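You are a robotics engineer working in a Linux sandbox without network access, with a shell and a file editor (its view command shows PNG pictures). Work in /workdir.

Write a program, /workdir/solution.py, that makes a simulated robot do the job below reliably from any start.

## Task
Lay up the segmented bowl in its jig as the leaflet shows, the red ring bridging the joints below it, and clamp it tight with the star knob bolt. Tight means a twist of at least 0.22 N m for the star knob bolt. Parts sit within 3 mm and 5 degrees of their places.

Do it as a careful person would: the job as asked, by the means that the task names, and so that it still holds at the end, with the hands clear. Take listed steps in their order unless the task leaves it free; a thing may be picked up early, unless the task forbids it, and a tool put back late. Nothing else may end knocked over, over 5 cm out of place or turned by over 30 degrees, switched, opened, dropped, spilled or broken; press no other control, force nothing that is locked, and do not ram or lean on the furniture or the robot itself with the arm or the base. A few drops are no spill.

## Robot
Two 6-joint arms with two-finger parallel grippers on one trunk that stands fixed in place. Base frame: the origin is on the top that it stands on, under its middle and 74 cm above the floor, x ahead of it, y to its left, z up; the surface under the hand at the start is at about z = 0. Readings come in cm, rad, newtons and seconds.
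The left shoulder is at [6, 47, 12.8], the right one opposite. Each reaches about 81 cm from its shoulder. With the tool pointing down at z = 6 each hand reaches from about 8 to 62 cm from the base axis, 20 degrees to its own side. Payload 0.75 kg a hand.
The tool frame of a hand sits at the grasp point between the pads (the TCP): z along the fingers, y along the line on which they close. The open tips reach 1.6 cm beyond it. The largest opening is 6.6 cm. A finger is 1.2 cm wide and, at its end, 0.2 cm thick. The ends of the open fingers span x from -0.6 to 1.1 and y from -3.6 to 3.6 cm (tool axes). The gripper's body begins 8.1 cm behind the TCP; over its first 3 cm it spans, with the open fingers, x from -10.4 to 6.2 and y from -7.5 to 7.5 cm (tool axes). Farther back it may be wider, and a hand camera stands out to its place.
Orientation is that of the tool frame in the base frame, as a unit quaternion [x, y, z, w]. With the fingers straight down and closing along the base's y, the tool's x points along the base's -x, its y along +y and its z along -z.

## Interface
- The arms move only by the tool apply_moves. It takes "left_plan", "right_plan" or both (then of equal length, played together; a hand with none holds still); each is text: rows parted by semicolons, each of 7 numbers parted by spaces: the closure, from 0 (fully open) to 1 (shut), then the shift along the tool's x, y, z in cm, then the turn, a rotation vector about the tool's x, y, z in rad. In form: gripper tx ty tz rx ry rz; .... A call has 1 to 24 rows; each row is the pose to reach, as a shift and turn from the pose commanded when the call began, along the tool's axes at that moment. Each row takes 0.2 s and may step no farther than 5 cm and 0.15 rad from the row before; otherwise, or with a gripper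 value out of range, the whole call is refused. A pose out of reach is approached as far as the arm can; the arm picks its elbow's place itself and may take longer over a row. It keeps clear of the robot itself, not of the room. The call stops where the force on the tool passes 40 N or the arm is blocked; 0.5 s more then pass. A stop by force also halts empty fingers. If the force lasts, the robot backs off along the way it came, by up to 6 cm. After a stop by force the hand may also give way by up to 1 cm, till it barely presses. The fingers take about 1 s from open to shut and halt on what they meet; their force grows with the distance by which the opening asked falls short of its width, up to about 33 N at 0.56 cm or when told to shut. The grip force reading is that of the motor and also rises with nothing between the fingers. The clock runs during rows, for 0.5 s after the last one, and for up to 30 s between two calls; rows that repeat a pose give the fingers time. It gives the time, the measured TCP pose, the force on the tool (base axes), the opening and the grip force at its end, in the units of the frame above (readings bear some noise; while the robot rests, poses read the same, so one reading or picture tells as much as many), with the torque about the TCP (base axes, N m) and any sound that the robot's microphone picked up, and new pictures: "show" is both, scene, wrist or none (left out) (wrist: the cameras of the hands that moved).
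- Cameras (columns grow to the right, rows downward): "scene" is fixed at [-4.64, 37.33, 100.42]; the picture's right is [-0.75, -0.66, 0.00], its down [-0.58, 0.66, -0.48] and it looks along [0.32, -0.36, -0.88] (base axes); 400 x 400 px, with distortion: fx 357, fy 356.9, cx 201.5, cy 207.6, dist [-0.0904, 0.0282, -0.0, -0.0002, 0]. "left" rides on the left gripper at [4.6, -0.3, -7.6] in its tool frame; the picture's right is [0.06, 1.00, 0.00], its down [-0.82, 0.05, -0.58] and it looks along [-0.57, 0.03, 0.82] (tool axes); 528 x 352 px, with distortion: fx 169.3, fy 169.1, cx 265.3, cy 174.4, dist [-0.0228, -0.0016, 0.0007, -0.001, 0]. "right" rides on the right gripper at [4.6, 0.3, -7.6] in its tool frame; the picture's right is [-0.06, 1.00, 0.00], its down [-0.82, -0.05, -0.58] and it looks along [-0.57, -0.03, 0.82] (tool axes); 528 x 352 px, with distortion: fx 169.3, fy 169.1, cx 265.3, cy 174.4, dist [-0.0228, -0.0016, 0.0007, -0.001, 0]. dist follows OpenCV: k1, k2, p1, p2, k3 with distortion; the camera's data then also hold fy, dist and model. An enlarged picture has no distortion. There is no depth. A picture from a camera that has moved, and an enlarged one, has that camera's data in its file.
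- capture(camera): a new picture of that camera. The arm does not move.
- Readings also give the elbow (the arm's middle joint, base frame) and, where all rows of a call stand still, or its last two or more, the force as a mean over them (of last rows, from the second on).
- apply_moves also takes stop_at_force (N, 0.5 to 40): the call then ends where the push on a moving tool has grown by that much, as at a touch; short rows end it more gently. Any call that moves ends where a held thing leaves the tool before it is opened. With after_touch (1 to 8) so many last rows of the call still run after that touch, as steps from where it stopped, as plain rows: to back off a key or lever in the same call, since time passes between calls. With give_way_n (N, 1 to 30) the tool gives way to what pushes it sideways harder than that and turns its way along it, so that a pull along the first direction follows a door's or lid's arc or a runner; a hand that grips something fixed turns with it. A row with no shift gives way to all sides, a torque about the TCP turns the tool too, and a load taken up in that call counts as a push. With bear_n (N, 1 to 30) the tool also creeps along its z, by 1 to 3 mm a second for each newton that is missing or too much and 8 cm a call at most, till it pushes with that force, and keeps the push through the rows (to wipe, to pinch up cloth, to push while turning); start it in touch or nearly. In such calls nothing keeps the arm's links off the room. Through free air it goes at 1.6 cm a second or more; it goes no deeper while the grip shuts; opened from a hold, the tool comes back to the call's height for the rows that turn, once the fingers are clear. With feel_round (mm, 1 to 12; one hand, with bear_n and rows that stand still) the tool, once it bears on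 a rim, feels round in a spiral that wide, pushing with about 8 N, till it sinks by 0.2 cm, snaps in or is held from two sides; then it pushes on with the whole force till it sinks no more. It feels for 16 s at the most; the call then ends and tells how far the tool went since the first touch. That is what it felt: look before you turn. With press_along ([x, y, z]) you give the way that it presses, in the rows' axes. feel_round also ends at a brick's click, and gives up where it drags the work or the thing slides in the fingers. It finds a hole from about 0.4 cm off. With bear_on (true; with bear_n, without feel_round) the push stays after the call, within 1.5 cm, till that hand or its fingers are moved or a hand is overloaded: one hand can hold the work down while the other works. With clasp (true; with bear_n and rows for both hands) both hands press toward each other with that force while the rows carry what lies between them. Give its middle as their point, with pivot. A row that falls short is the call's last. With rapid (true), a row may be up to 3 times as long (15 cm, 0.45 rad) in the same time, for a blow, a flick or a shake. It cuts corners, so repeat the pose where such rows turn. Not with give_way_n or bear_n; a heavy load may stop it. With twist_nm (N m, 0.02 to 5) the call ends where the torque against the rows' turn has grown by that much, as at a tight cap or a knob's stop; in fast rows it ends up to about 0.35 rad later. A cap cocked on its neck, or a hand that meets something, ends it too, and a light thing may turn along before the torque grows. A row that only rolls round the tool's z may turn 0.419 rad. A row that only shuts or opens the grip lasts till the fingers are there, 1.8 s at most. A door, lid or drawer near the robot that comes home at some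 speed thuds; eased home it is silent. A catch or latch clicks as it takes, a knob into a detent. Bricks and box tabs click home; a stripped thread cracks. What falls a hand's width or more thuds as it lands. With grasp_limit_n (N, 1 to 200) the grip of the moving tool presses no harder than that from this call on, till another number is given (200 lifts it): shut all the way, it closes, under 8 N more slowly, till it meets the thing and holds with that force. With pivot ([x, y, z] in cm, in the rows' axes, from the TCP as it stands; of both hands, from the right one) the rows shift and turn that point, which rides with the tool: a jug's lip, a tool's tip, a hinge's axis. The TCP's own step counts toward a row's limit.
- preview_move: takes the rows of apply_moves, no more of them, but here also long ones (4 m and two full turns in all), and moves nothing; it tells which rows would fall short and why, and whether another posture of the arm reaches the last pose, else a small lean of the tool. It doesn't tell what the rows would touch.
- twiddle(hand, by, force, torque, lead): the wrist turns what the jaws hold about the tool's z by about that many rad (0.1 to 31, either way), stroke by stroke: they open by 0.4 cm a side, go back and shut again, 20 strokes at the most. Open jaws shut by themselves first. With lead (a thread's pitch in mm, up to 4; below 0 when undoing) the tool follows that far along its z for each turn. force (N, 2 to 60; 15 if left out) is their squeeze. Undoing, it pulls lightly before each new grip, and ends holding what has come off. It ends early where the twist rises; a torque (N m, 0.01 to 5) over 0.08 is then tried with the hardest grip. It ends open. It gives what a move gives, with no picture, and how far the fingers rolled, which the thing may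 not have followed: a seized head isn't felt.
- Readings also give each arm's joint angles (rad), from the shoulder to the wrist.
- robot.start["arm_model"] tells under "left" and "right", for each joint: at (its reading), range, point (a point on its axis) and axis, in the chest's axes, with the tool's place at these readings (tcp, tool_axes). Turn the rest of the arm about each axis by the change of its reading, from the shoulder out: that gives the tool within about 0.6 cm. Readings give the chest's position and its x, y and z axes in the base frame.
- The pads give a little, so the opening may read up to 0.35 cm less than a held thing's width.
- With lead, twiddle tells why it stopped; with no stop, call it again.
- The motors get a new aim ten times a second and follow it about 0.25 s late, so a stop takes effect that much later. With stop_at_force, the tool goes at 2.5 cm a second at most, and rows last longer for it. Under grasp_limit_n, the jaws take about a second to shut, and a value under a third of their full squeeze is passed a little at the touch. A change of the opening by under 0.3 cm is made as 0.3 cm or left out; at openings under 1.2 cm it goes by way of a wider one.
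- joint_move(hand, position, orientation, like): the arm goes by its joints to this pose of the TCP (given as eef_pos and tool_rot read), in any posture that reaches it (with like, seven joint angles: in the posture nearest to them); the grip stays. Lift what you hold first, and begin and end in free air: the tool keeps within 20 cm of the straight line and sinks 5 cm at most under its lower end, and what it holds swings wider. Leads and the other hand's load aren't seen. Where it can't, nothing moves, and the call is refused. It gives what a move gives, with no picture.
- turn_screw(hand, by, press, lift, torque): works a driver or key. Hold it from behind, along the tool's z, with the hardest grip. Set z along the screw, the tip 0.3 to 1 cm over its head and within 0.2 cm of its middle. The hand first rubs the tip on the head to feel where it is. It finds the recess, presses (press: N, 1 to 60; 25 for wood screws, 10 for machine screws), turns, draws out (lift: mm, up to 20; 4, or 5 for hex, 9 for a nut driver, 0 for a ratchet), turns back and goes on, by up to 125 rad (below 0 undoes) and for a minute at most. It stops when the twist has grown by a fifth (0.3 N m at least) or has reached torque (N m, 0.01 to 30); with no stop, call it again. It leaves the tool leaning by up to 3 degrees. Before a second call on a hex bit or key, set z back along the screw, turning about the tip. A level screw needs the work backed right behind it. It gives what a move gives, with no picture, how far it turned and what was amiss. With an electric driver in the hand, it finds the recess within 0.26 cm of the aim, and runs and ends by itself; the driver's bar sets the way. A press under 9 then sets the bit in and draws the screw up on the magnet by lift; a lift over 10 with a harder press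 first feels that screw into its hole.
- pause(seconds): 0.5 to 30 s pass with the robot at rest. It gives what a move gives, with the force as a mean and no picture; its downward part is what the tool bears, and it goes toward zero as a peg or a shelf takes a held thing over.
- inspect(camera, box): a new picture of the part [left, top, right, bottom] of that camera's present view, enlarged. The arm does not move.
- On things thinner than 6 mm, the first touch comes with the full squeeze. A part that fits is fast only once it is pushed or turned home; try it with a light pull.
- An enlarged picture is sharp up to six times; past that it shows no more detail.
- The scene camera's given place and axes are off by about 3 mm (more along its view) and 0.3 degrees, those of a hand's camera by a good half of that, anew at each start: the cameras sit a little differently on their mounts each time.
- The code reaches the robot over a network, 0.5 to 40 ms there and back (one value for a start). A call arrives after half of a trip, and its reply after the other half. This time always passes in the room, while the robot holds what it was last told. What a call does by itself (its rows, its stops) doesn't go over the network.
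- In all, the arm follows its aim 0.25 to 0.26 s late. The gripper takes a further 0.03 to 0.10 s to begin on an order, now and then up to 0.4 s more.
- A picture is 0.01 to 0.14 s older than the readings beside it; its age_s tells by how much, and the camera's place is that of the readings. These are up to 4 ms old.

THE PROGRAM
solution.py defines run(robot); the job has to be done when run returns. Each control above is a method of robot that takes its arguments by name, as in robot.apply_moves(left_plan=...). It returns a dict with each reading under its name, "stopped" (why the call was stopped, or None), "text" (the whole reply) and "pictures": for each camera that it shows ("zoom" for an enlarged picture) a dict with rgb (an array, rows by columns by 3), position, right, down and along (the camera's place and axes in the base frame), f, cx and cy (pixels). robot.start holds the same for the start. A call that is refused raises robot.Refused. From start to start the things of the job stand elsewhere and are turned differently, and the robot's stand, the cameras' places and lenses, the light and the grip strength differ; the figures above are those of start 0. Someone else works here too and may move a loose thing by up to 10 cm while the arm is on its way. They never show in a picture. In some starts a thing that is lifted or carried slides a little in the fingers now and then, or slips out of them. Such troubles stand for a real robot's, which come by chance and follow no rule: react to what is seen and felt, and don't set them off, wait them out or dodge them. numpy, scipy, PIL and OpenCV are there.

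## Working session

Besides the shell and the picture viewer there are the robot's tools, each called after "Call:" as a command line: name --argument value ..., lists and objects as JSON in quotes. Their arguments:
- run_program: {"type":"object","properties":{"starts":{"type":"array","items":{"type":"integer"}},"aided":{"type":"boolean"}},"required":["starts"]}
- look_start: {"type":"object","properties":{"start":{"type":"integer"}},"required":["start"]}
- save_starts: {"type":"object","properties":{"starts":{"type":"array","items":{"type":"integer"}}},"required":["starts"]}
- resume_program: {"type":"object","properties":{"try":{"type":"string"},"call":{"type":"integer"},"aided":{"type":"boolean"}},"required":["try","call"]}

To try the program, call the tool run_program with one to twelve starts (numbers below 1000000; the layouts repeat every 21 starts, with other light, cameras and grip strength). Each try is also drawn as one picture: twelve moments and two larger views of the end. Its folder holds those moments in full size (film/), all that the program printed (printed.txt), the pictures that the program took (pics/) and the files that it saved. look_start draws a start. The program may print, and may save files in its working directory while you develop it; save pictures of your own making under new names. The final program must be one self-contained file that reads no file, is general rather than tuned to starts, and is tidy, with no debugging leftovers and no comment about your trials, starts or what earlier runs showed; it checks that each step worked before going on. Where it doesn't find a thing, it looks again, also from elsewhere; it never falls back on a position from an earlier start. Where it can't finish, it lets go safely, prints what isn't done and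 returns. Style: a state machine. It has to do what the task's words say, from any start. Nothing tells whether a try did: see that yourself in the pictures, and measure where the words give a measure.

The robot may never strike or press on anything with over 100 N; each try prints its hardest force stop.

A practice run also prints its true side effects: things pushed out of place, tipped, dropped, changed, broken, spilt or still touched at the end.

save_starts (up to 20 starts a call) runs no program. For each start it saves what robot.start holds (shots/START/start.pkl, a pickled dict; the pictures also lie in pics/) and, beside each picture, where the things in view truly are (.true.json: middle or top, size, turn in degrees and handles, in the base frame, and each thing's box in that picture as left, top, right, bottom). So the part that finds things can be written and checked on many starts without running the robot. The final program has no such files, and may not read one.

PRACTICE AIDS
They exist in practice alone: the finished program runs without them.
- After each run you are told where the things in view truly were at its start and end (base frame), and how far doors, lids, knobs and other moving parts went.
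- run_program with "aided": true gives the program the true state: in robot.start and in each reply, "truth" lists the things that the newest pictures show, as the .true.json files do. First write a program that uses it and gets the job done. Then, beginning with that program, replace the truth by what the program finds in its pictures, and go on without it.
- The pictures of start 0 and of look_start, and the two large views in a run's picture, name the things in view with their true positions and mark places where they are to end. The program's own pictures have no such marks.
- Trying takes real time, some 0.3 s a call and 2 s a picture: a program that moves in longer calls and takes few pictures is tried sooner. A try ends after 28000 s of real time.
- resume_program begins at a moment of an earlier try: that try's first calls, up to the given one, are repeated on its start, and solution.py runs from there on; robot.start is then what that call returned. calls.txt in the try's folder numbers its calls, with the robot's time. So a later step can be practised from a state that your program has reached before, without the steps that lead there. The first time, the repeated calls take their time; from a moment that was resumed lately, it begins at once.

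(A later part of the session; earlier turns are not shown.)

```bash
cd /workdir; cat src/7_job.py
```

```text
# ---------------------------------------------------------------------------------------------- job

PITCH, STROKE, TORQUE = 0.125, 5.4, 0.36
PATIENCE, SEARCH_ROUNDS, TIME_LIMIT = 30, 3, 1600

# A part's way into its place, each step as (outward, up): where it is looked at, where it comes down
# to, where it is steadied, and where it is pressed.
WAYS_IN = {
    "dark": [(0.5, 3.4), (0.5, 0.85), (-0.1, 0.85), (-0.1, -0.03), (0.12, -0.05)],
    "red": [(0.55, 3.4), (0.55, 0.35), (0.06, 0.3), (0.06, -0.06)],
    "flat": [(0, 3.4), (0, 0.6), (0, 0.35), (0, -0.06)],
}
WAYS_IN["pale"] = WAYS_IN["dark"]


class Slot:
    """The place of one part in the jig."""

    def __init__(self, kind, frame):
        self.kind, self.pose, self.tries = kind, frame, 0
        self.layer = round(frame[2, 3])

    def takes(self, thing):
        """Whether the thing sits well here. After each try a little more is let pass."""
        return self.kind == "bolt" or self.miss(thing) < min(0.17 + 0.04 * self.tries, 0.27)

    def miss(self, thing):
        """How far the thing is off, where 5 degrees count like 3 mm."""
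        angle = norm(difference(thing.pose, self.pose)[3:]) if self.kind in SEGMENTS else norm(thing.pose[:2, 2])
        return max(norm(thing.place - self.pose[:3, 3]), angle * 0.3 / (5 * DEG))


def leaflet_steps(jig):
    """The slots of each step of the leaflet, in its order."""
    def ring(kind, radius, z, eighths):
        return [Slot(kind, jig.pose @ turn(Z * EIGHTH * i) @ shift(radius, 0, z + RING / 2)) for i in eighths]

    def centred(kind, z):
        return [Slot(kind, jig.pose @ shift(z=z))]

    top = FLOOR + 2 * RING
    return [ring("dark", 6.9, FLOOR, range(0, 8, 2)), ring("pale", 6.9, FLOOR, range(1, 8, 2)),
            ring("red", 5.9, FLOOR + RING, np.arange(8) + 0.5), centred("foot", top), centred("spacer", top + FOOT),
            centred("bolt", CLAMPED)]


def covers(thing, slot):
    """Whether a thing in the jig lies on top of this slot."""
    offset = thing.place - slot.pose[:3, 3]
    return thing.slot.layer > slot.layer and (thing.kind not in SEGMENTS or norm(offset[:2]) < 5)


class Job:
    """Each state is a method that does one step, checks it and returns the next state."""

    def __init__(self, robot):
        self.link = Link(robot)
        self.arms = [Arm(self.link, name) for name in ("left", "right")]
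        self.world = World(self.link)
        self.planner = Planner(self.world, self.arms)
        self.steps, self.move, self.retried, self.held, self.busy = [], None, None, None, None
        self.troubles, self.rounds, self.knob_heights, self.tight = 0, 0, [], False

    def run(self):
        state = self.survey
        while state:
            try:
                state = state()
            except (Trouble, ArithmeticError, ValueError, cv2.error) as trouble:
                print(f"{state.__name__}: {trouble}")
                self.troubles += 1
                last_chances = {PATIENCE + 3: self.let_go, PATIENCE + 4: self.finish, PATIENCE + 5: None}
                state = last_chances.get(self.troubles, self.recover)
        self.report()

    def report(self):
        undone = Counter(slot.kind for slot in itertools.chain(*self.steps)
                         if not (thing := self.world.occupant(slot)) or slot.miss(thing) > 0.3)
        for kind, count in undone.items():
            print(f"Not done: {count} {kind} part(s) not in place.")
        print("The bolt is tight." if self.tight else "Not done: the bowl is not clamped.")

    # Helpers

    def go(self, arm, goal):
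        """Brings an arm to a pose in free air, after the other one has made way."""
        if self.busy not in (None, arm):
            self.park(self.busy)
        self.busy = arm
        arm.arrive(Room(self.world, self.held).route(arm, arm.inverse(goal), self.held))

    def park(self, arm):
        self.go(arm, rest_pose(arm))
        self.busy = None

    def look_at(self, arm, point, distance, **wishes):
        self.go(arm, Room(self.world).vantage(arm, point, distance, **wishes))
        return self.world.look(arm)

    def seek_jig(self, arm):
        """Looks for the jig with a hand's camera, from high over the table."""
        rest = arm.inverse(rest_pose(arm))
        arm.arrive([rest, arm.inverse(level(25, -10 * arm.side, 26, 0) @ DOWN @ turn(Y * 10 * DEG))])
        found = self.world.find_jig(arm)
        arm.arrive([rest])
        return found

    def nearer_arm(self, point):
        return min(self.arms, key=lambda arm: norm(point - arm.shoulder))

    def seated(self):
        return [thing for thing in self.world.things if thing.slot]

    def over_jig(self, thing):
        return thing.place[2] > 2 and norm((thing.place - self.world.jig.place)[:2]) < 15

    def is_filled(self, slot):
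        thing = self.world.occupant(slot)
        return thing is not None and slot.takes(thing)

    # States

    def survey(self):
        """Finds the jig and the parts, and lets each arm learn its errors over the jig."""
        for arm in self.arms:
            arm.fall_in_step()
            arm.arrive([arm.inverse(rest_pose(arm)), out_of_view(arm, self.link.robot.start["pictures"]["scene"])])
        if not self.world.find_jig() and not any(map(self.seek_jig, self.arms)):
            raise Trouble("the jig is not to be seen")
        self.world.scan()
        self.world.forget_views()
        for arm in self.arms:
            arm.arrive([arm.inverse(rest_pose(arm))])
        for arm in self.arms:
            arm.opening = 4.8
            for distance, heading in ((30, 0), (24, -90), (17, 60)):
                view = self.look_at(arm, self.world.jig.place + Z * FLOOR, distance, heading=heading * arm.side * DEG)
                self.world.discover(view)
            if not self.world.sight_fingers(arm):
                raise Trouble(f"the {arm.name} fingertips are not to be seen")
        self.steps = leaflet_steps(self.world.jig)
        return self.choose

    def choose(self):
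        """Picks the next part of the first step that is not done, once nothing lies in its way."""
        world, self.move = self.world, None
        if self.tight or self.troubles > PATIENCE or self.link.readings["time"] > TIME_LIMIT:
            return self.finish
        if self.is_filled(self.steps[-1][0]):
            return self.reach_knob
        world.lost = [thing for thing in world.lost if world.missing()[thing.kind] or self.over_jig(thing)]
        if world.lost:
            return self.examine
        slots = next(empty for step in self.steps if (empty := [s for s in step if not self.is_filled(s)]))
        in_the_way = [t for t in world.things if t.astray or t.slot and any(covers(t, slot) for slot in slots)]
        things = [thing for thing in world.of_kind(slots[0].kind) if thing.slot in (None, *slots)]
        if in_the_way:
            self.move = self.planner.clear_away(max(in_the_way, key=lambda thing: thing.place[2]))
        elif not things or world.unseen and world.missing() and self.rounds == 0:
            return self.search
        else:
            self.move = self.planner.choose(things, slots, self.busy)
        return self.approach

    def search(self):
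        """Looks at a part of the table that has not been seen yet; when all has been, begins anew."""
        world = self.world
        if not world.unseen:
            self.rounds += 1
            world.lost = [Thing(kind, world.jig.pose) for kind in world.missing() if kind in GRASPS]
            world.forget_views()
            return self.choose if self.rounds <= SEARCH_ROUNDS else self.finish
        near = (self.busy or self.arms[0]).tool()[:3, 3]
        world.unseen.sort(key=lambda spot: norm(spot - near))
        spot = world.unseen.pop(0)
        arm = self.nearer_arm(spot)
        arm.opening = 5.5
        world.discover(self.look_at(arm, spot, 30 - 3 * self.rounds, heading=[0, 1.2, -1.2][self.rounds % 3]))
        return self.choose

    def examine(self):
        """Looks from three sides where a part was lost. Near the jig, also sees what it has upset."""
        world, lost = self.world, self.world.lost.pop()
        top = max((thing.corners()[:, 2].max() for thing in self.seated()), default=0) * self.over_jig(lost)
        place, arm = np.r_[lost.place[:2], max(top, 1.5)], self.nearer_arm(lost.place)
        self.troubles, arm.opening = min(self.troubles + 1, PATIENCE + 2), FULL_OPENING
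        views = [self.look_at(arm, place, 21, side=self.troubles + 2.1 * i) for i in range(3)]
        if lost.kind == "bolt" and self.over_jig(lost) and world.sight_knob(arm, lost):
            lost.slot, lost.doubt = self.steps[-1][0], FIXED
            world.things.append(lost)
        stray = world.missing()[lost.kind] and find_stray(world, views, lost.kind, place)
        if stray:
            self.adopt(stray)
        if self.over_jig(lost):
            world.review(views, [t for t in self.seated() if not any(covers(o, t.slot) for o in self.seated())])
        for view in views:
            world.discover(view)
        if world.missing()[lost.kind] and not world.unseen:
            world.forget_views()
        return self.choose

    def adopt(self, stray):
        """Takes in a part that was found again: in or near its slot, flat on the table, or astray."""
        flat = laid_flat(stray.kind, stray.pose)
        slots = [slot for slot in itertools.chain(*self.steps[:-1])
                 if slot.kind == stray.kind and not self.world.occupant(slot) and slot.miss(stray) < 0.9]
        if slots:
            stray.slot, stray.doubt = slots[0], FIXED
        elif cdist(apply(flat, stray.shape.corners), stray.corners()).min(axis=1).max() < 0.5:
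            stray.pose, stray.doubt = flat, LOOSE
        stray.merit = 1.0
        self.world.things.append(stray)

    def approach(self):
        """Hovers over the part, and makes sure that it lies there and needs moving."""
        thing, arm, grasp, source, _, slot = self.move
        expected, arm.opening = thing.pose, grasp.opening
        self.go(arm, source @ inv(grasp.in_hand) @ shift(z=-HOVER))
        view = self.world.look(arm, doubted=[thing] * bool(thing.slot))
        if slot and self.is_filled(slot) or not thing.slot and not self.world.confirm(view, thing):
            return self.choose
        moved = difference(thing.pose, expected)
        self.move = self.move._replace(source=nudge(source, moved))
        still_fits = self.planner.holds(Room(self.world, thing), [self.move.source], [(arm, grasp)], 0)
        return self.grip if still_fits and norm(moved[:3]) < 2 and norm(moved[3:]) < 0.2 else self.choose

    def grip(self):
        thing, arm, grasp, source, _, _ = self.move
        goal = source @ inv(grasp.in_hand)
        arm.settle([goal @ shift(z=-2.5)], 0.2, PAD)
        arm.settle([goal], 0.15, PAD, may_touch=True)
        width = arm.set_opening(0, grasp_limit_n=8 if grasp.use == "slide" else 200)
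        if abs(width - grasp.width) > 0.6:
            raise Trouble(f"the grip on the {thing.kind} part is {width:.1f} cm wide")
        if grasp.use == "slide":
            return self.slide
        self.held, thing.slot, thing.in_hand = thing, None, inv(arm.tool()) @ source
        thing.in_hand[1] = grasp.in_hand[1]
        thing.in_hand = pose(Rotation.from_matrix(thing.in_hand[:3, :3]).as_matrix(), thing.in_hand[:3, 3])
        arm.arrive(arm.line(shift(z=LIFT) @ goal))
        return self.carry

    def slide(self):
        """Slides an awkwardly lying part along, in a light grip or before the fingertips."""
        thing, arm, grasp, source, target, _ = self.move
        thing.in_hand = inv(arm.tool()) @ source
        arm.follow(arm.line(target @ inv(grasp.in_hand)), stop_at_force=20)
        return self.release

    def way_in(self):
        """The tool's poses that set the held part down."""
        thing, _, _, _, target, slot = self.move
        steps = WAYS_IN.get(slot and slot.kind, WAYS_IN["flat"])
        return [shift(z=up) @ target @ shift(outward) @ inv(thing.in_hand) for outward, up in steps]

    def carry(self):
        """Brings the part over its place, and sees how it lies in the fingers."""
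        thing, arm, _, _, _, slot = self.move
        if slot and slot.kind == "bolt":
            return self.aim_bolt
        self.go(arm, self.way_in()[0])
        if not self.world.weigh_up(self.world.look(arm, thing), thing) and slot:
            raise Trouble(f"the {thing.kind} part cannot be made out in the fingers")
        return self.seat

    def seat(self):
        """Sets the part down: with care in a slot, straight down on the table."""
        thing, arm, _, _, _, slot = self.move
        above, lowered, steadied, *pressed = self.way_in()
        if slot:
            middle = thing.in_hand[:3, 3]
            arm.settle([shift(z=-0.8) @ above], 0.22, middle)
            arm.follow(arm.line(lowered))
            arm.settle([steadied], 0.15, middle)
            arm.settle(pressed, 0.14, middle, may_touch=True)
        else:
            arm.follow(arm.line(*pressed))
        return self.release

    def release(self):
        thing, arm, grasp, _, _, slot = self.move
        thing.pose, thing.slot = arm.tool() @ thing.in_hand, slot
        thing.doubt = FIXED if slot else ASTRAY
        if slot and slot.kind != "bolt":
            thing.pose = level(*thing.place[:2], slot.pose[2, 3], yaw_of(thing.pose))
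        if not slot and (grasp.use != "slide" or not self.over_jig(thing)):
            thing.pose, thing.doubt = laid_flat(thing.kind, thing.pose), LOOSE
        arm.set_opening(grasp.opening)
        self.held = None
        arm.arrive(arm.line(arm.tool() @ shift(z=-HOVER)))
        return self.check

    def check(self):
        """Sees where the part and its neighbours have come to lie."""
        thing, arm, grasp, _, _, slot = self.move
        if slot is None:
            self.planner.failures[arm, grasp] += 0.15
            self.world.confirm(self.world.look(arm), thing)
            return self.choose
        slot.tries += 1
        layer = [other for other in self.seated() if other.slot.layer == slot.layer]
        if slot.kind == "bolt":
            support = {thing: 1.0 if self.world.sight_knob(arm, thing) else 0.1}
        else:
            support = self.world.look(arm, doubted=layer).support
        for other in layer:
            if (support.get(other) or 0.5) < (0.6 if other is thing else 0.3):
                self.world.lose(other)
        return self.choose

    def tip_at(self, place, z):
        """The tool's pose that holds the bolt upright, with its tip at this place and height."""
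        return pose(self.move.target[:3, :3], [*place[:2], z + TIP]) @ inv(self.held.in_hand)

    def aim_bolt(self):
        """Holds the bolt's tip over the spacer, and takes a close look at both."""
        bolt, arm = self.move[:2]
        spacer = self.world.occupant(self.steps[4][0])
        self.go(arm, self.tip_at(spacer.place, STACK + 2))
        view = self.world.look(arm, bolt)
        self.world.weigh_up(view, bolt)
        arm.settle([self.tip_at(spacer.place, STACK + 1)], 0.25, apply(bolt.in_hand, -Z * TIP))
        view = self.world.look(arm, bolt, view.box(np.vstack([bolt.corners(), spacer.corners()]), 15))
        if not self.world.sight_bolt(view, bolt, [view.tool @ bolt.in_hand @ shift(z=z) for z in (0, 0.3, -0.3)]):
            raise Trouble("the bolt cannot be made out in the fingers")
        bolt.in_hand = inv(view.tool) @ bolt.pose
        return self.insert_bolt

    def insert_bolt(self):
        """Feeds the bolt through spacer and foot. Where the tip lands beside a hole, it tries round it."""
        bolt, arm = self.move[:2]
        tip, bias = apply(bolt.in_hand, -Z * TIP), np.zeros(2)
        for step, top in ((4, STACK), (3, STACK - SPACER)):
            hole = self.world.occupant(self.steps[step][0]).place[:2]
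            for aside in bias + np.vstack([np.zeros((2, 2)), polygon(0.09, 4), polygon(0.16, 8)]):
                arm.follow(arm.line(self.tip_at(hole + aside, top + 0.3)))
                arm.follow(arm.line(self.tip_at(hole + aside, top - 0.7)))
                if apply(arm.tool(), tip)[2] < top - 0.4:
                    bias = aside
                    break
            else:
                raise Trouble("the bolt does not find its hole")
        for z in (5, 2.5, FLOOR - 0.4):
            arm.follow(arm.line(self.tip_at(self.world.jig.place[:2] + bias, z)))
        if apply(arm.tool(), tip)[2] > FLOOR + 1:
            raise Trouble("the bolt does not go down to its nut")
        return self.release

    def reach_knob(self):
        """Sees how high the knob stands, and brings the nearer hand round it, the wrist on its axis."""
        bolt, centre = self.world.occupant(self.steps[-1][0]), self.world.jig.place
        arm = self.nearer_arm(centre)
        arm.opening = 5.4
        grip = level(*centre[:2], CLAMPED + 0.8, np.arctan2(*(centre - arm.shoulder)[1::-1])) @ DOWN
        self.go(arm, shift(z=3.5) @ grip)
        if not self.world.sight_knob(arm, bolt):
            raise Trouble("the knob cannot be made out")
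        self.knob_heights.append(bolt.place[2])
        if len(self.knob_heights) > 3 and np.ptp(self.knob_heights[-3:]) < 0.05:
            self.knob_heights.clear()
            raise Trouble("the bolt does not go down")
        grip[:2, 3] = bolt.place[:2]
        arm.settle([grip @ shift(*-arm.roll_centre())], 0.1)
        return self.screw if bolt.place[2] > CLAMPED + 0.1 else self.tighten

    def screw(self):
        """Runs the bolt down in long strokes and a light grip, till it resists."""
        arm, bolt = self.busy, self.world.occupant(self.steps[-1][0])
        for _ in range(2 + int((bolt.place[2] - CLAMPED) / PITCH * 2 * np.pi / STROKE)):
            if not arm.roll(-STROKE / 2) or abs(arm.set_opening(0, grasp_limit_n=8) - 3.75) > 0.6:
                raise Trouble("the fingers do not get hold of the knob")
            runs = arm.roll(STROKE / 2, twist_nm=0.1)
            arm.set_opening(5.4)
            if not runs:
                break
        self.leave_knob()
        return self.reach_knob

    def tighten(self):
        arm = self.busy
        reply = self.link.call("twiddle", hand=arm.name, by=6, force=15, torque=TORQUE, lead=10 * PITCH)
        arm.lose_step()
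        self.tight = "torque asked" in (reply["stopped"] or "")
        self.leave_knob()
        if not self.tight:
            raise Trouble(f"the bolt is not tight yet ({reply['stopped']})")
        return self.inspect

    def inspect(self):
        """Sees from two sides that the parts under the clamp have stayed in their places."""
        arm, place = self.busy, self.world.jig.place + Z * (STACK - 3)
        views = [self.look_at(arm, place, 21, side=side) for side in (np.pi / 2, -np.pi / 2)]
        self.world.review(views, self.world.of_kind("red") + self.world.of_kind("foot"))
        return self.finish

    def leave_knob(self):
        self.busy.arrive(self.busy.line(shift(z=3.5) @ self.busy.tool()))
        self.busy.fall_in_step()

    def recover(self):
        """Gets the hand free after a step that failed. What it still holds is tried again, then set aside."""
        arm, move = self.busy, self.move
        if arm:
            if self.held:
                self.held.pose = arm.tool() @ self.held.in_hand
                if arm.width() < move.grasp.width - 1:
                    self.held = None
            if not self.held and arm.opening == 0:
                arm.set_opening(min(arm.width() + 1.4, FULL_OPENING))
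            self.back_out(arm)
        if move:
            self.planner.failures[move.arm, move.grasp] += 0.3
            if self.held:
                self.move = self.retried = self.planner.set_aside(move) if move is self.retried else move
                return self.carry
            self.world.lose(move.thing)
        return self.choose if self.steps else self.survey

    def back_out(self, arm):
        """Raises the hand, and what it holds, clear of the things round it."""
        tool = arm.tool()
        lowest = self.held.corners()[:, 2].min() if self.held else tool[2, 3] - 1.6
        tops = [thing.corners()[:, 2].max() for thing in (self.world.jig, *self.world.things)
                if thing is not self.held and norm((thing.place - tool[:3, 3])[:2]) < 11]
        rise = max(tops + [2]) + 1.5 - lowest
        if rise > 0:
            arm.follow(arm.line(shift(z=rise) @ tool if self.held else tool @ shift(z=-rise / max(-tool[2, 2], 0.6))))
        if not arm.in_step:
            arm.fall_in_step()

    def let_go(self):
        """Lowers what is still held till it touches, and lets it go."""
        if self.held:
            arm, tool, self.held = self.busy, self.busy.tool(), None
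            with contextlib.suppress(Trouble):
                arm.follow(arm.line(shift(z=2 - tool[2, 3]) @ tool), stop_at_force=12)
            arm.set_opening(min(arm.width() + 1.4, FULL_OPENING))
            arm.follow(arm.line(tool))
        return self.finish

    def finish(self):
        """Takes the hands clear."""
        if self.busy:
            self.park(self.busy)


def rest_pose(arm):
    return level(26, -46 * arm.side, 24, 0) @ DOWN


def out_of_view(arm, camera):
    """The joint angles, folded or stretched out, in which an arm hides least of the table's middle."""
    def gap(q):
        tool, _, joints = arm.chain(q)
        links = np.linspace(joints[1:4], [*joints[2:4], tool[:3, 3]], 12).reshape(-1, 3)
        return min(cdist(links, np.linspace([30, 0, RIM], camera["position"], 100)).min(), 15)

    return max(map(arm.inverse, (rest_pose(arm), level(54, -47 * arm.side, 13, -90 * arm.side * DEG) @ DOWN)), key=gap)


def run(robot):
    Job(robot).run()
```

Call:
run_program --starts '[66]'

```text
start 66: the program ran to its end; ended at 858 s after 485 calls; force stops 0; side effects: none; picture: runs/034_start66/film.png
truly, at the start (base frame, cm): dark segment middle [28.7, 9.3, 1.0], turned 164.0 degrees; pale segment middle [20.1, -18.6, 1.0], turned -119.0 degrees; dark segment middle [19.6, 37.2, 1.0], turned -166.0 degrees; pale segment middle [46.6, 13.5, 1.0], turned -163.0 degrees; dark segment middle [30.3, -40.9, 1.0], turned -5.0 degrees; pale segment middle [45.8, -2.0, 1.0], turned 111.0 degrees; dark segment middle [28.4, -54.7, 1.0], turned -12.0 degrees; pale segment middle [30.1, -30.6, 1.0], turned -15.0 degrees; red segment middle [7.5, -33.4, 1.0], turned 50.0 degrees; red segment middle [26.5, 22.1, 1.0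], turned 167.0 degrees; red segment middle [13.4, 2.2, 1.0], turned 120.0 degrees; red segment middle [46.5, -51.0, 1.0], turned 103.0 degrees; red segment middle [17.1, 22.3, 1.0], turned 106.0 degrees; red segment middle [39.2, -28.3, 1.0], turned 62.0 degrees; red segment middle [42.3, -19.1, 1.0], turned -100.0 degrees; red segment middle [40.2, 9.4, 1.0], turned 172.0 degrees
truly, at the end (base frame, cm): dark segment middle [24.5, -7.0, 2.6], turned 180.0 degrees; pale segment middle [26.6, -11.9, 2.6], turned -135.0 degrees; dark segment middle [31.5, 0.0, 2.6], turned 90.0 degrees; pale segment middle [26.6, -2.0, 2.6], turned 135.0 degrees; dark segment middle [31.5, -14.0, 2.6], turned -90.0 degrees; pale segment middle [36.4, -2.1, 2.6], turned 45.0 degrees; dark segment middle [38.5, -7.0, 2.6], turned 0.0 degrees; pale segment middle [36.3, -11.9, 2.6], turned -45.0 degrees; red segment middle [29.3, -12.5, 4.6], turned -112.0 degrees; red segment middle [29.3, -1.5, 4.6], turned 113.0 degrees; red segment middle [26.0, -9.3, 4.6], turned -157.0 degrees; red segment middle [36.9, -4.7, 4.6], turned 22.0 degrees; red segment middle [26.1, -4.7, 4.6], turned 158.0 degrees; red segment middle [33.8, -12.4, 4.6], turned -68.0 degrees; red segment middle [37.0, -9.3, 4.6], turned -22.0 degrees; red segment middle [33.7, -1.5, 4.6], turned 68.0 degrees
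grip: the grip on the red part is 5.6 cm wide
grip: the grip on the red part is 5.6 cm wide
grip: the grip on the red part is 5.6 cm wide
grip: the grip on the red part is 5.6 cm wide
The bolt is tight.
```

View /workdir/runs/034_start66/film.png

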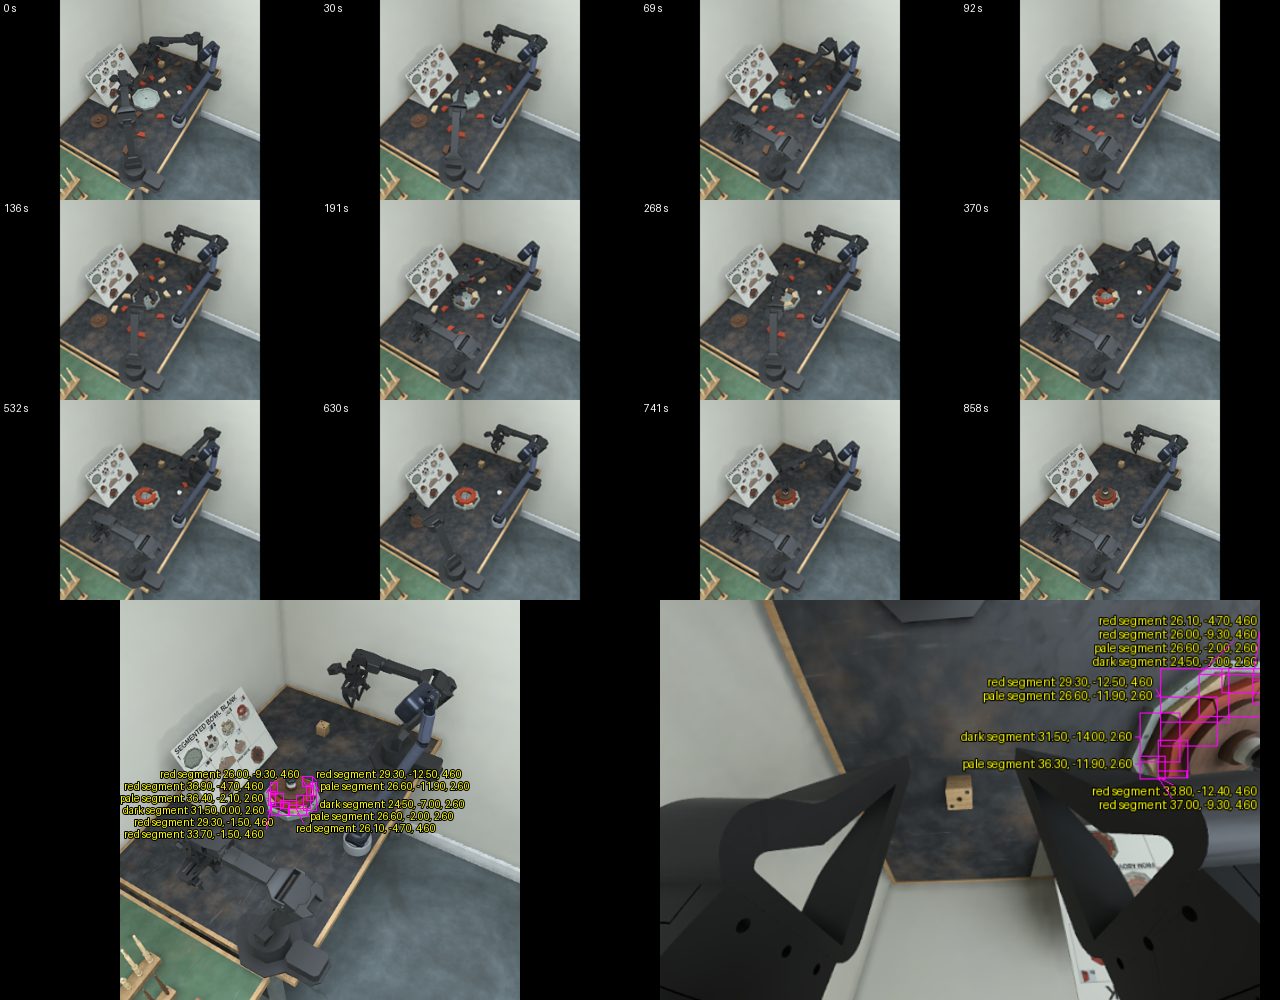

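```bash
cd /workdir; ls runs/034_start66; cat runs/034_start66/printed.txt; tail -60 runs/034_start66/calls.txt | cut -c1-200; cat dev/r1.py dev/t62.py dev/pics.py
```

```text
calls.txt
film
film.png
log.pkl
pics
printed.txt
solution.py
grip: the grip on the red part is 5.6 cm wide
grip: the grip on the red part is 5.6 cm wide
grip: the grip on the red part is 5.6 cm wide
grip: the grip on the red part is 5.6 cm wide
The bolt is tight.
426 716.3 s inspect
427 722.5 s apply_moves
428 723.3 s apply_moves
429 723.3 s capture
430 723.8 s inspect
431 726.6 s apply_moves
432 728.5 s apply_moves
433 730.4 s apply_moves
434 736.2 s apply_moves
435 737.5 s apply_moves
436 740.8 s apply_moves
437 742.7 s apply_moves
438 747.3 s apply_moves
439 748.2 s apply_moves
440 751.6 s apply_moves
441 753.7 s apply_moves
442 757.4 s apply_moves
443 758.3 s apply_moves
444 761.6 s apply_moves
445 763.6 s apply_moves
446 765.9 s apply_moves
447 767.0 s apply_moves
448 768.6 s apply_moves
449 769.3 s joint_move
450 771.2 s apply_moves
451 771.2 s capture
452 771.7 s inspect
453 774.5 s apply_moves
454 775.8 s apply_moves
455 777.7 s apply_moves
456 780.0 s apply_moves
457 783.4 s apply_moves
458 784.3 s apply_moves
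459 787.6 s apply_moves
460 789.5 s apply_moves
461 795.2 s apply_moves
462 796.2 s apply_moves
463 799.5 s apply_moves
464 801.4 s apply_moves
465 806.3 s apply_moves
466 807.4 s apply_moves
467 810.8 s apply_moves
468 812.7 s apply_moves
469 816.7 s apply_moves
470 817.6 s apply_moves
471 819.2 s apply_moves
472 819.9 s joint_move
473 822.6 s apply_moves
474 822.6 s capture
475 823.1 s inspect
476 825.1 s apply_moves
477 840.9 s twiddle
478 842.5 s apply_moves
479 843.2 s joint_move
480 848.7 s apply_moves
481 849.6 s apply_moves
482 849.6 s capture
483 853.6 s apply_moves
484 853.6 s capture
485 857.6 s apply_moves
from replay import *
G={}; ims=[]
def hook(J,n,i0):
    m=J.move; d=G['difference']; inv=np.linalg.inv; S=np.array([10,10,10,57.3,57.3,57.3]); r=J.link.readings
    if n=='survey': print('survey',dict(J.world.missing()),[(t.kind,t.place[:2].round().tolist(),round(float(t.merit),2)) for t in J.world.things if t.merit<.85]); return
    if not m or n=='choose': return
    v=J.views[-1]; t=m.thing; s=f'{J.R.i:4d} {n:9s}{t.kind:6s}{m.arm.name[0]} '
    if n in('approach','carry','check') and v.i>i0:
        s+=f'sup {v.support.get(t) or 0:.2f} jig {v.support.get(J.world.jig) or 0:.2f} cam {d(v.pose,v.prior)*S} '
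        ims.append(draw(v,[J.world.jig,*J.world.things],2,crop=(120,60,410,320),label=n,gain=1.3))
    if n=='approach': s+=f'stand {v.standout(t)[0]:.2f}'
    if n=='approach': s+=f' {m.grasp.use} {t.place} {G["yaw_of"](t.pose)*57.3:.0f}'
    if n=='grip': s+=f'w {m.arm.width()} {d(t.in_hand,m.grasp.in_hand)*S if t.in_hand is not None else ""}'
    if n=='carry': s+=f'inhand {d(t.in_hand,m.grasp.in_hand)*S}'
    if n=='seat': s+=f'calls {J.R.i-i0} at {d(inv(m.target)@m.arm.tool()@t.in_hand,np.eye(4))*S} F {r[m.arm.name+"_wrist_force"]}'
    if n=='check': s+=f'off {d(inv(m.target)@t.pose,np.eye(4))*S}'
    print(s)
J=replay(sys.argv[1],hook,G=G)
a,b=(int(x) for x in sys.argv[2:4]) if len(sys.argv)>2 else (0,9)
tile(ims[a:b],3,size=.8)
from replay import *
a,b=int(sys.argv[2]),int(sys.argv[3])
def hook(J,n,i0):
    W=J.world
    if a<=J.R.i: print(i0,J.R.i,n,'t',J.link.readings['time'],dict(W.missing()),'lost',[(t.kind,t.place.round(1).tolist()) for t in W.lost],len(W.unseen),[(t.kind,t.place.round(2).tolist(),round(t.slot.miss(t),2) if t.slot else 'astray') for t in W.things if t.astray or t.slot and t.slot.miss(t)>.15])
    if J.R.i>b: raise End
replay(sys.argv[1],hook)
# pics.py RUN first last [cols]: list calls and tile the hand pictures in that range
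from replay import *
L=pickle.load(open(sorted(glob.glob('/workdir/runs/'+sys.argv[1]))[-1]+'/log.pkl','rb')); a,b=int(sys.argv[2]),int(sys.argv[3]); ims=[]
for i,(n,k,r) in list(enumerate(L))[a:b]:
    if n in('capture','inspect'):
        im=list(r['pictures'].values())[0]['rgb'].copy(); cv2.putText(im,str(i),(3,16),0,.6,(255,255,0),2); ims.append(im)
    elif 'refused' in r: print(i,n,r)
    else:
        h=k.get('hand') or ('left' if 'left_plan' in k else 'right'); print(i,n[:5],h[0],r['time'],r[h+'_eef_pos'],'w',r[h+'_grip_width'],r[h+'_grip_force'],'F',r[h+'_wrist_force'],(r['stopped'] or '')[:90])
if ims: tile(ims[:12],3,size=.8)
```

```bash
cd /workdir; cp -r src dev/src_v3; cd dev; time python r1.py '034*' 0 9 2>&1 | cut -c1-210 | tail -75
```

```text
 218 carry    red   r sup 0.00 jig 0.97 cam [ 0.23 -0.27  0.07  0.06 -0.03 -0.03] inhand [-0.19 -0.22 -1.14  0.12  0.09 -0.15]
 222 seat     red   r calls 4 at [ 0.06  0.23 -0.08 -0.1   0.02  0.09] F [0.4, 0.2, 5.5]
 224 release  red   r 
 225 check    red   r sup 1.00 jig 0.97 cam [ 0.01 -0.12 -0.16  0.01 -0.01 -0.  ] off [ 0.16 -0.05 -0.07 -0.06 -0.02 -0.1 ]
 227 approach red   r sup 0.99 jig 1.00 cam [-0.1  -0.28  0.01 -0.08 -0.01  0.03] stand 1.00 seat [ 39.97 -29.51   1.  ] 62
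 231 grip     red   r w 3.08 [-0.03  0.   -0.72  0.1  -0.07 -0.06]
 233 carry    red   r sup 0.00 jig 0.94 cam [-0.3  -0.23 -0.09 -0.1  -0.08 -0.02] inhand [ 0.16 -0.23  0.18  0.   -0.39 -0.23]
 237 seat     red   r calls 4 at [-0.69  0.09 -0.35  0.03  0.02 -0.01] F [-0.1, 1.0, 2.7]
 239 release  red   r 
 240 check    red   r sup 0.99 jig 0.97 cam [-0.22 -0.13  0.09 -0.02 -0.    0.  ] off [-0.66  0.14 -0.21 -0.21  0.03  0.09]
 244 approach red   l sup 1.00 jig 1.00 cam [ 0.07  0.24  0.03 -0.02 -0.02  0.04] stand 1.00 seat [14.1   1.02  1.  ] 120
 248 grip     red   l w 3.08 [ 0.24  0.   -0.54 -0.01  0.01  0.05]
 250 carry    red   l sup 0.00 jig 0.93 cam [-0.4  -0.34 -0.07  0.05 -0.03 -0.09] inhand [ 0.63 -0.11 -0.2   0.13  0.23  0.14]
 254 seat     red   l calls 4 at [ 0.96  0.14  0.7   0.1  -0.14  0.  ] F [-2.0, 2.7, 0.8]
 256 release  red   l 
 257 check    red   l sup 1.00 jig 0.97 cam [ 0.   -0.53  0.17  0.06  0.02 -0.06] off [ 1.08 -0.17 -0.1  -0.35  0.02  0.11]
 260 approach red   r sup 1.00 jig 0.00 cam [-0.09 -0.02  0.17  0.01 -0.02  0.  ] stand 1.00 seat [ 47.38 -52.19   1.  ] 103
 264 grip     red   r w 3.08 [-0.53  0.   -0.86  0.08  0.03 -0.07]
 266 carry    red   r sup 0.00 jig 0.94 cam [ 0.38 -0.13 -0.31 -0.02  0.08  0.07] inhand [-0.93 -0.31  0.27  0.14 -0.23  0.07]
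 271 seat     red   r calls 5 at [-0.23  0.54 -0.65  0.09  0.11 -0.03] F [-2.7, -4.9, 1.5]
 273 release  red   r 
 274 check    red   r sup 1.00 jig 0.96 cam [ 0.1  -0.18  0.17  0.06 -0.    0.01] off [-0.26  0.27 -0.07  0.24  0.03 -0.73]
 276 approach red   r sup 0.23 jig 0.00 cam [-0. -0.  0. -0.  0. -0.] stand 0.85 slide [  8.32 -34.88   1.  ] 54
 284 approach red   r sup 0.96 jig 0.00 cam [-0.03 -0.02  0.47 -0.   -0.01  0.  ] stand 0.95 slide [  8.31 -34.65   1.  ] 50
 287 grip     red   r w 0.0 
 288 slide    red   r 
 290 release  red   r 
 291 check    red   r sup 0.95 jig 0.00 cam [ 0.12 -0.07  0.19 -0.   -0.01  0.01] off [-0.1   4.   -0.    0.    0.   -1.75]
 293 approach red   r sup 0.91 jig 0.00 cam [ 0.   -0.13 -0.01 -0.02 -0.01 -0.  ] stand 1.00 slide [ 12.7  -35.95   1.  ] 48
 296 grip     red   r w 5.64 [  6.76 -39.75 -14.46  49.43  11.   -51.49]
grip: the grip on the red part is 5.6 cm wide
 298 recover  red   r 
 306 approach red   r sup 0.93 jig 0.00 cam [ 0.04 -0.07  0.07 -0.01 -0.02 -0.  ] stand 1.00 slide [ 12.64 -35.94   1.  ] 48
 309 grip     red   r w 5.64 
grip: the grip on the red part is 5.6 cm wide
 311 recover  red   r 
 319 approach red   r sup 1.00 jig 1.00 cam [-0.1   0.12 -0.15  0.03 -0.01  0.02] stand 1.00 slide [ 12.6  -35.94   1.  ] 48
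 322 grip     red   r w 5.64 
grip: the grip on the red part is 5.6 cm wide
 324 recover  red   r 
 332 approach red   r sup 0.92 jig 0.00 cam [-0.03 -0.03  0.04 -0.01 -0.    0.  ] stand 1.00 slide [ 12.59 -35.97   1.  ] 48
 335 grip     red   r w 5.64 
grip: the grip on the red part is 5.6 cm wide
 337 recover  red   r 
 345 approach red   r sup 1.00 jig 1.00 cam [-0.18 -0.03 -0.22 -0.01  0.    0.03] stand 1.00 slide [ 12.63 -35.98   1.  ] 47
 348 grip     red   r w 3.57 
 349 slide    red   r 
 351 release  red   r 
 352 check    red   r sup 0.42 jig 1.00 cam [-0.08  0.11 -0.05 -0.01  0.01  0.01] off [  1.23 -17.31  -0.    -0.    -0.     1.94]
 354 approach red   r sup 1.00 jig 1.00 cam [-0.24  0.03 -0.14 -0.02  0.02  0.03] stand 1.00 seat [ 13.16 -34.75   1.  ] 0
 358 grip     red   r w 3.08 [-0.4   0.   -1.22 -0.06 -0.24  0.  ]
 360 carry    red   r sup 0.00 jig 0.99 cam [-0.19 -0.38 -0.02 -0.02 -0.02 -0.04] inhand [-0.36 -0.24 -0.28  0.13 -0.32 -0.05]
 364 seat     red   r calls 4 at [-0.24  0.37 -0.63  0.13  0.13  0.17] F [0.5, 1.2, 3.0]
 366 release  red   r 
 367 check    red   r sup 1.00 jig 0.97 cam [ 0.03  0.02  0.15 -0.01  0.05  0.03] off [-0.18  0.23 -0.12  0.15  0.01  0.48]
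 370 approach foot  l sup 0.98 jig 0.00 cam [ 0.1   0.05 -0.46  0.03  0.01 -0.  ] stand 0.94 seat [50.64 26.48  0.  ] 0
 375 grip     foot  l w 4.46 [ 1.94  0.   -0.02  0.09  0.11 -0.13]
 377 carry    foot  l sup 0.00 jig 0.94 cam [-0.34  0.27 -0.16  0.02  0.07  0.06] inhand [ 1.42 -0.2  -0.1   0.27 -0.08 -0.14]
 384 seat     foot  l calls 7 at [-0.46 -0.12  0.75  0.13  0.17 -0.  ] F [2.9, -4.6, -1.1]
 386 release  foot  l 
 387 check    foot  l sup 0.95 jig 1.00 cam [ 0.09  0.12  0.23  0.02 -0.02 -0.06] off [-0.   -0.27 -0.35 -0.18  0.03 -0.01]
 390 approach spacerr sup 0.99 jig 1.00 cam [ 0.27 -0.17  0.12  0.05  0.02  0.  ] stand 1.00 seat [ 12.96 -26.8   -0.  ] 1
 394 grip     spacerr w 3.29 [-0.94  0.   -0.29  0.05 -0.13 -0.01]
 396 carry    spacerr sup 0.00 jig 1.00 cam [ 0.15 -0.25  0.16  0.02  0.08 -0.  ] inhand [-1.1  -0.21  0.8  -0.03 -0.07 -0.1 ]
 400 seat     spacerr calls 4 at [-0.15  0.47 -1.05  0.13 -0.   -0.15] F [-1.9, -3.1, -0.9]
 402 release  spacerr 
 403 check    spacerr sup 0.99 jig 0.99 cam [-0.02  0.07  0.3   0.04  0.05 -0.01] off [ 0.1   0.32 -0.03  0.01  0.01 -0.18]
 405 approach bolt  r sup 0.45 jig 1.00 cam [-0.26  0.46 -0.08  0.01 -0.06  0.01] stand 0.85 seat [ 52.4  -40.4    1.85] 108
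 410 grip     bolt  r w 3.95 [-0.11  0.   -0.07  0.02  0.05  0.  ]
 410 carry    bolt  r inhand [-0.11  0.   -0.07  0.02  0.05  0.  ]
 415 aim_bolt bolt  r 
 422 insert_boltbolt  r 
 424 release  bolt  r 
 426 check    bolt  r sup 0.36 jig 0.00 cam [-0.51  0.09  0.04 -0.03 -0.05  0.01] off [ 0.07 -0.15  7.49  0.05 -0.09  0.01]
The bolt is tight.
real	2m5.235s
user	2m48.123s
sys	0m0.656s
```

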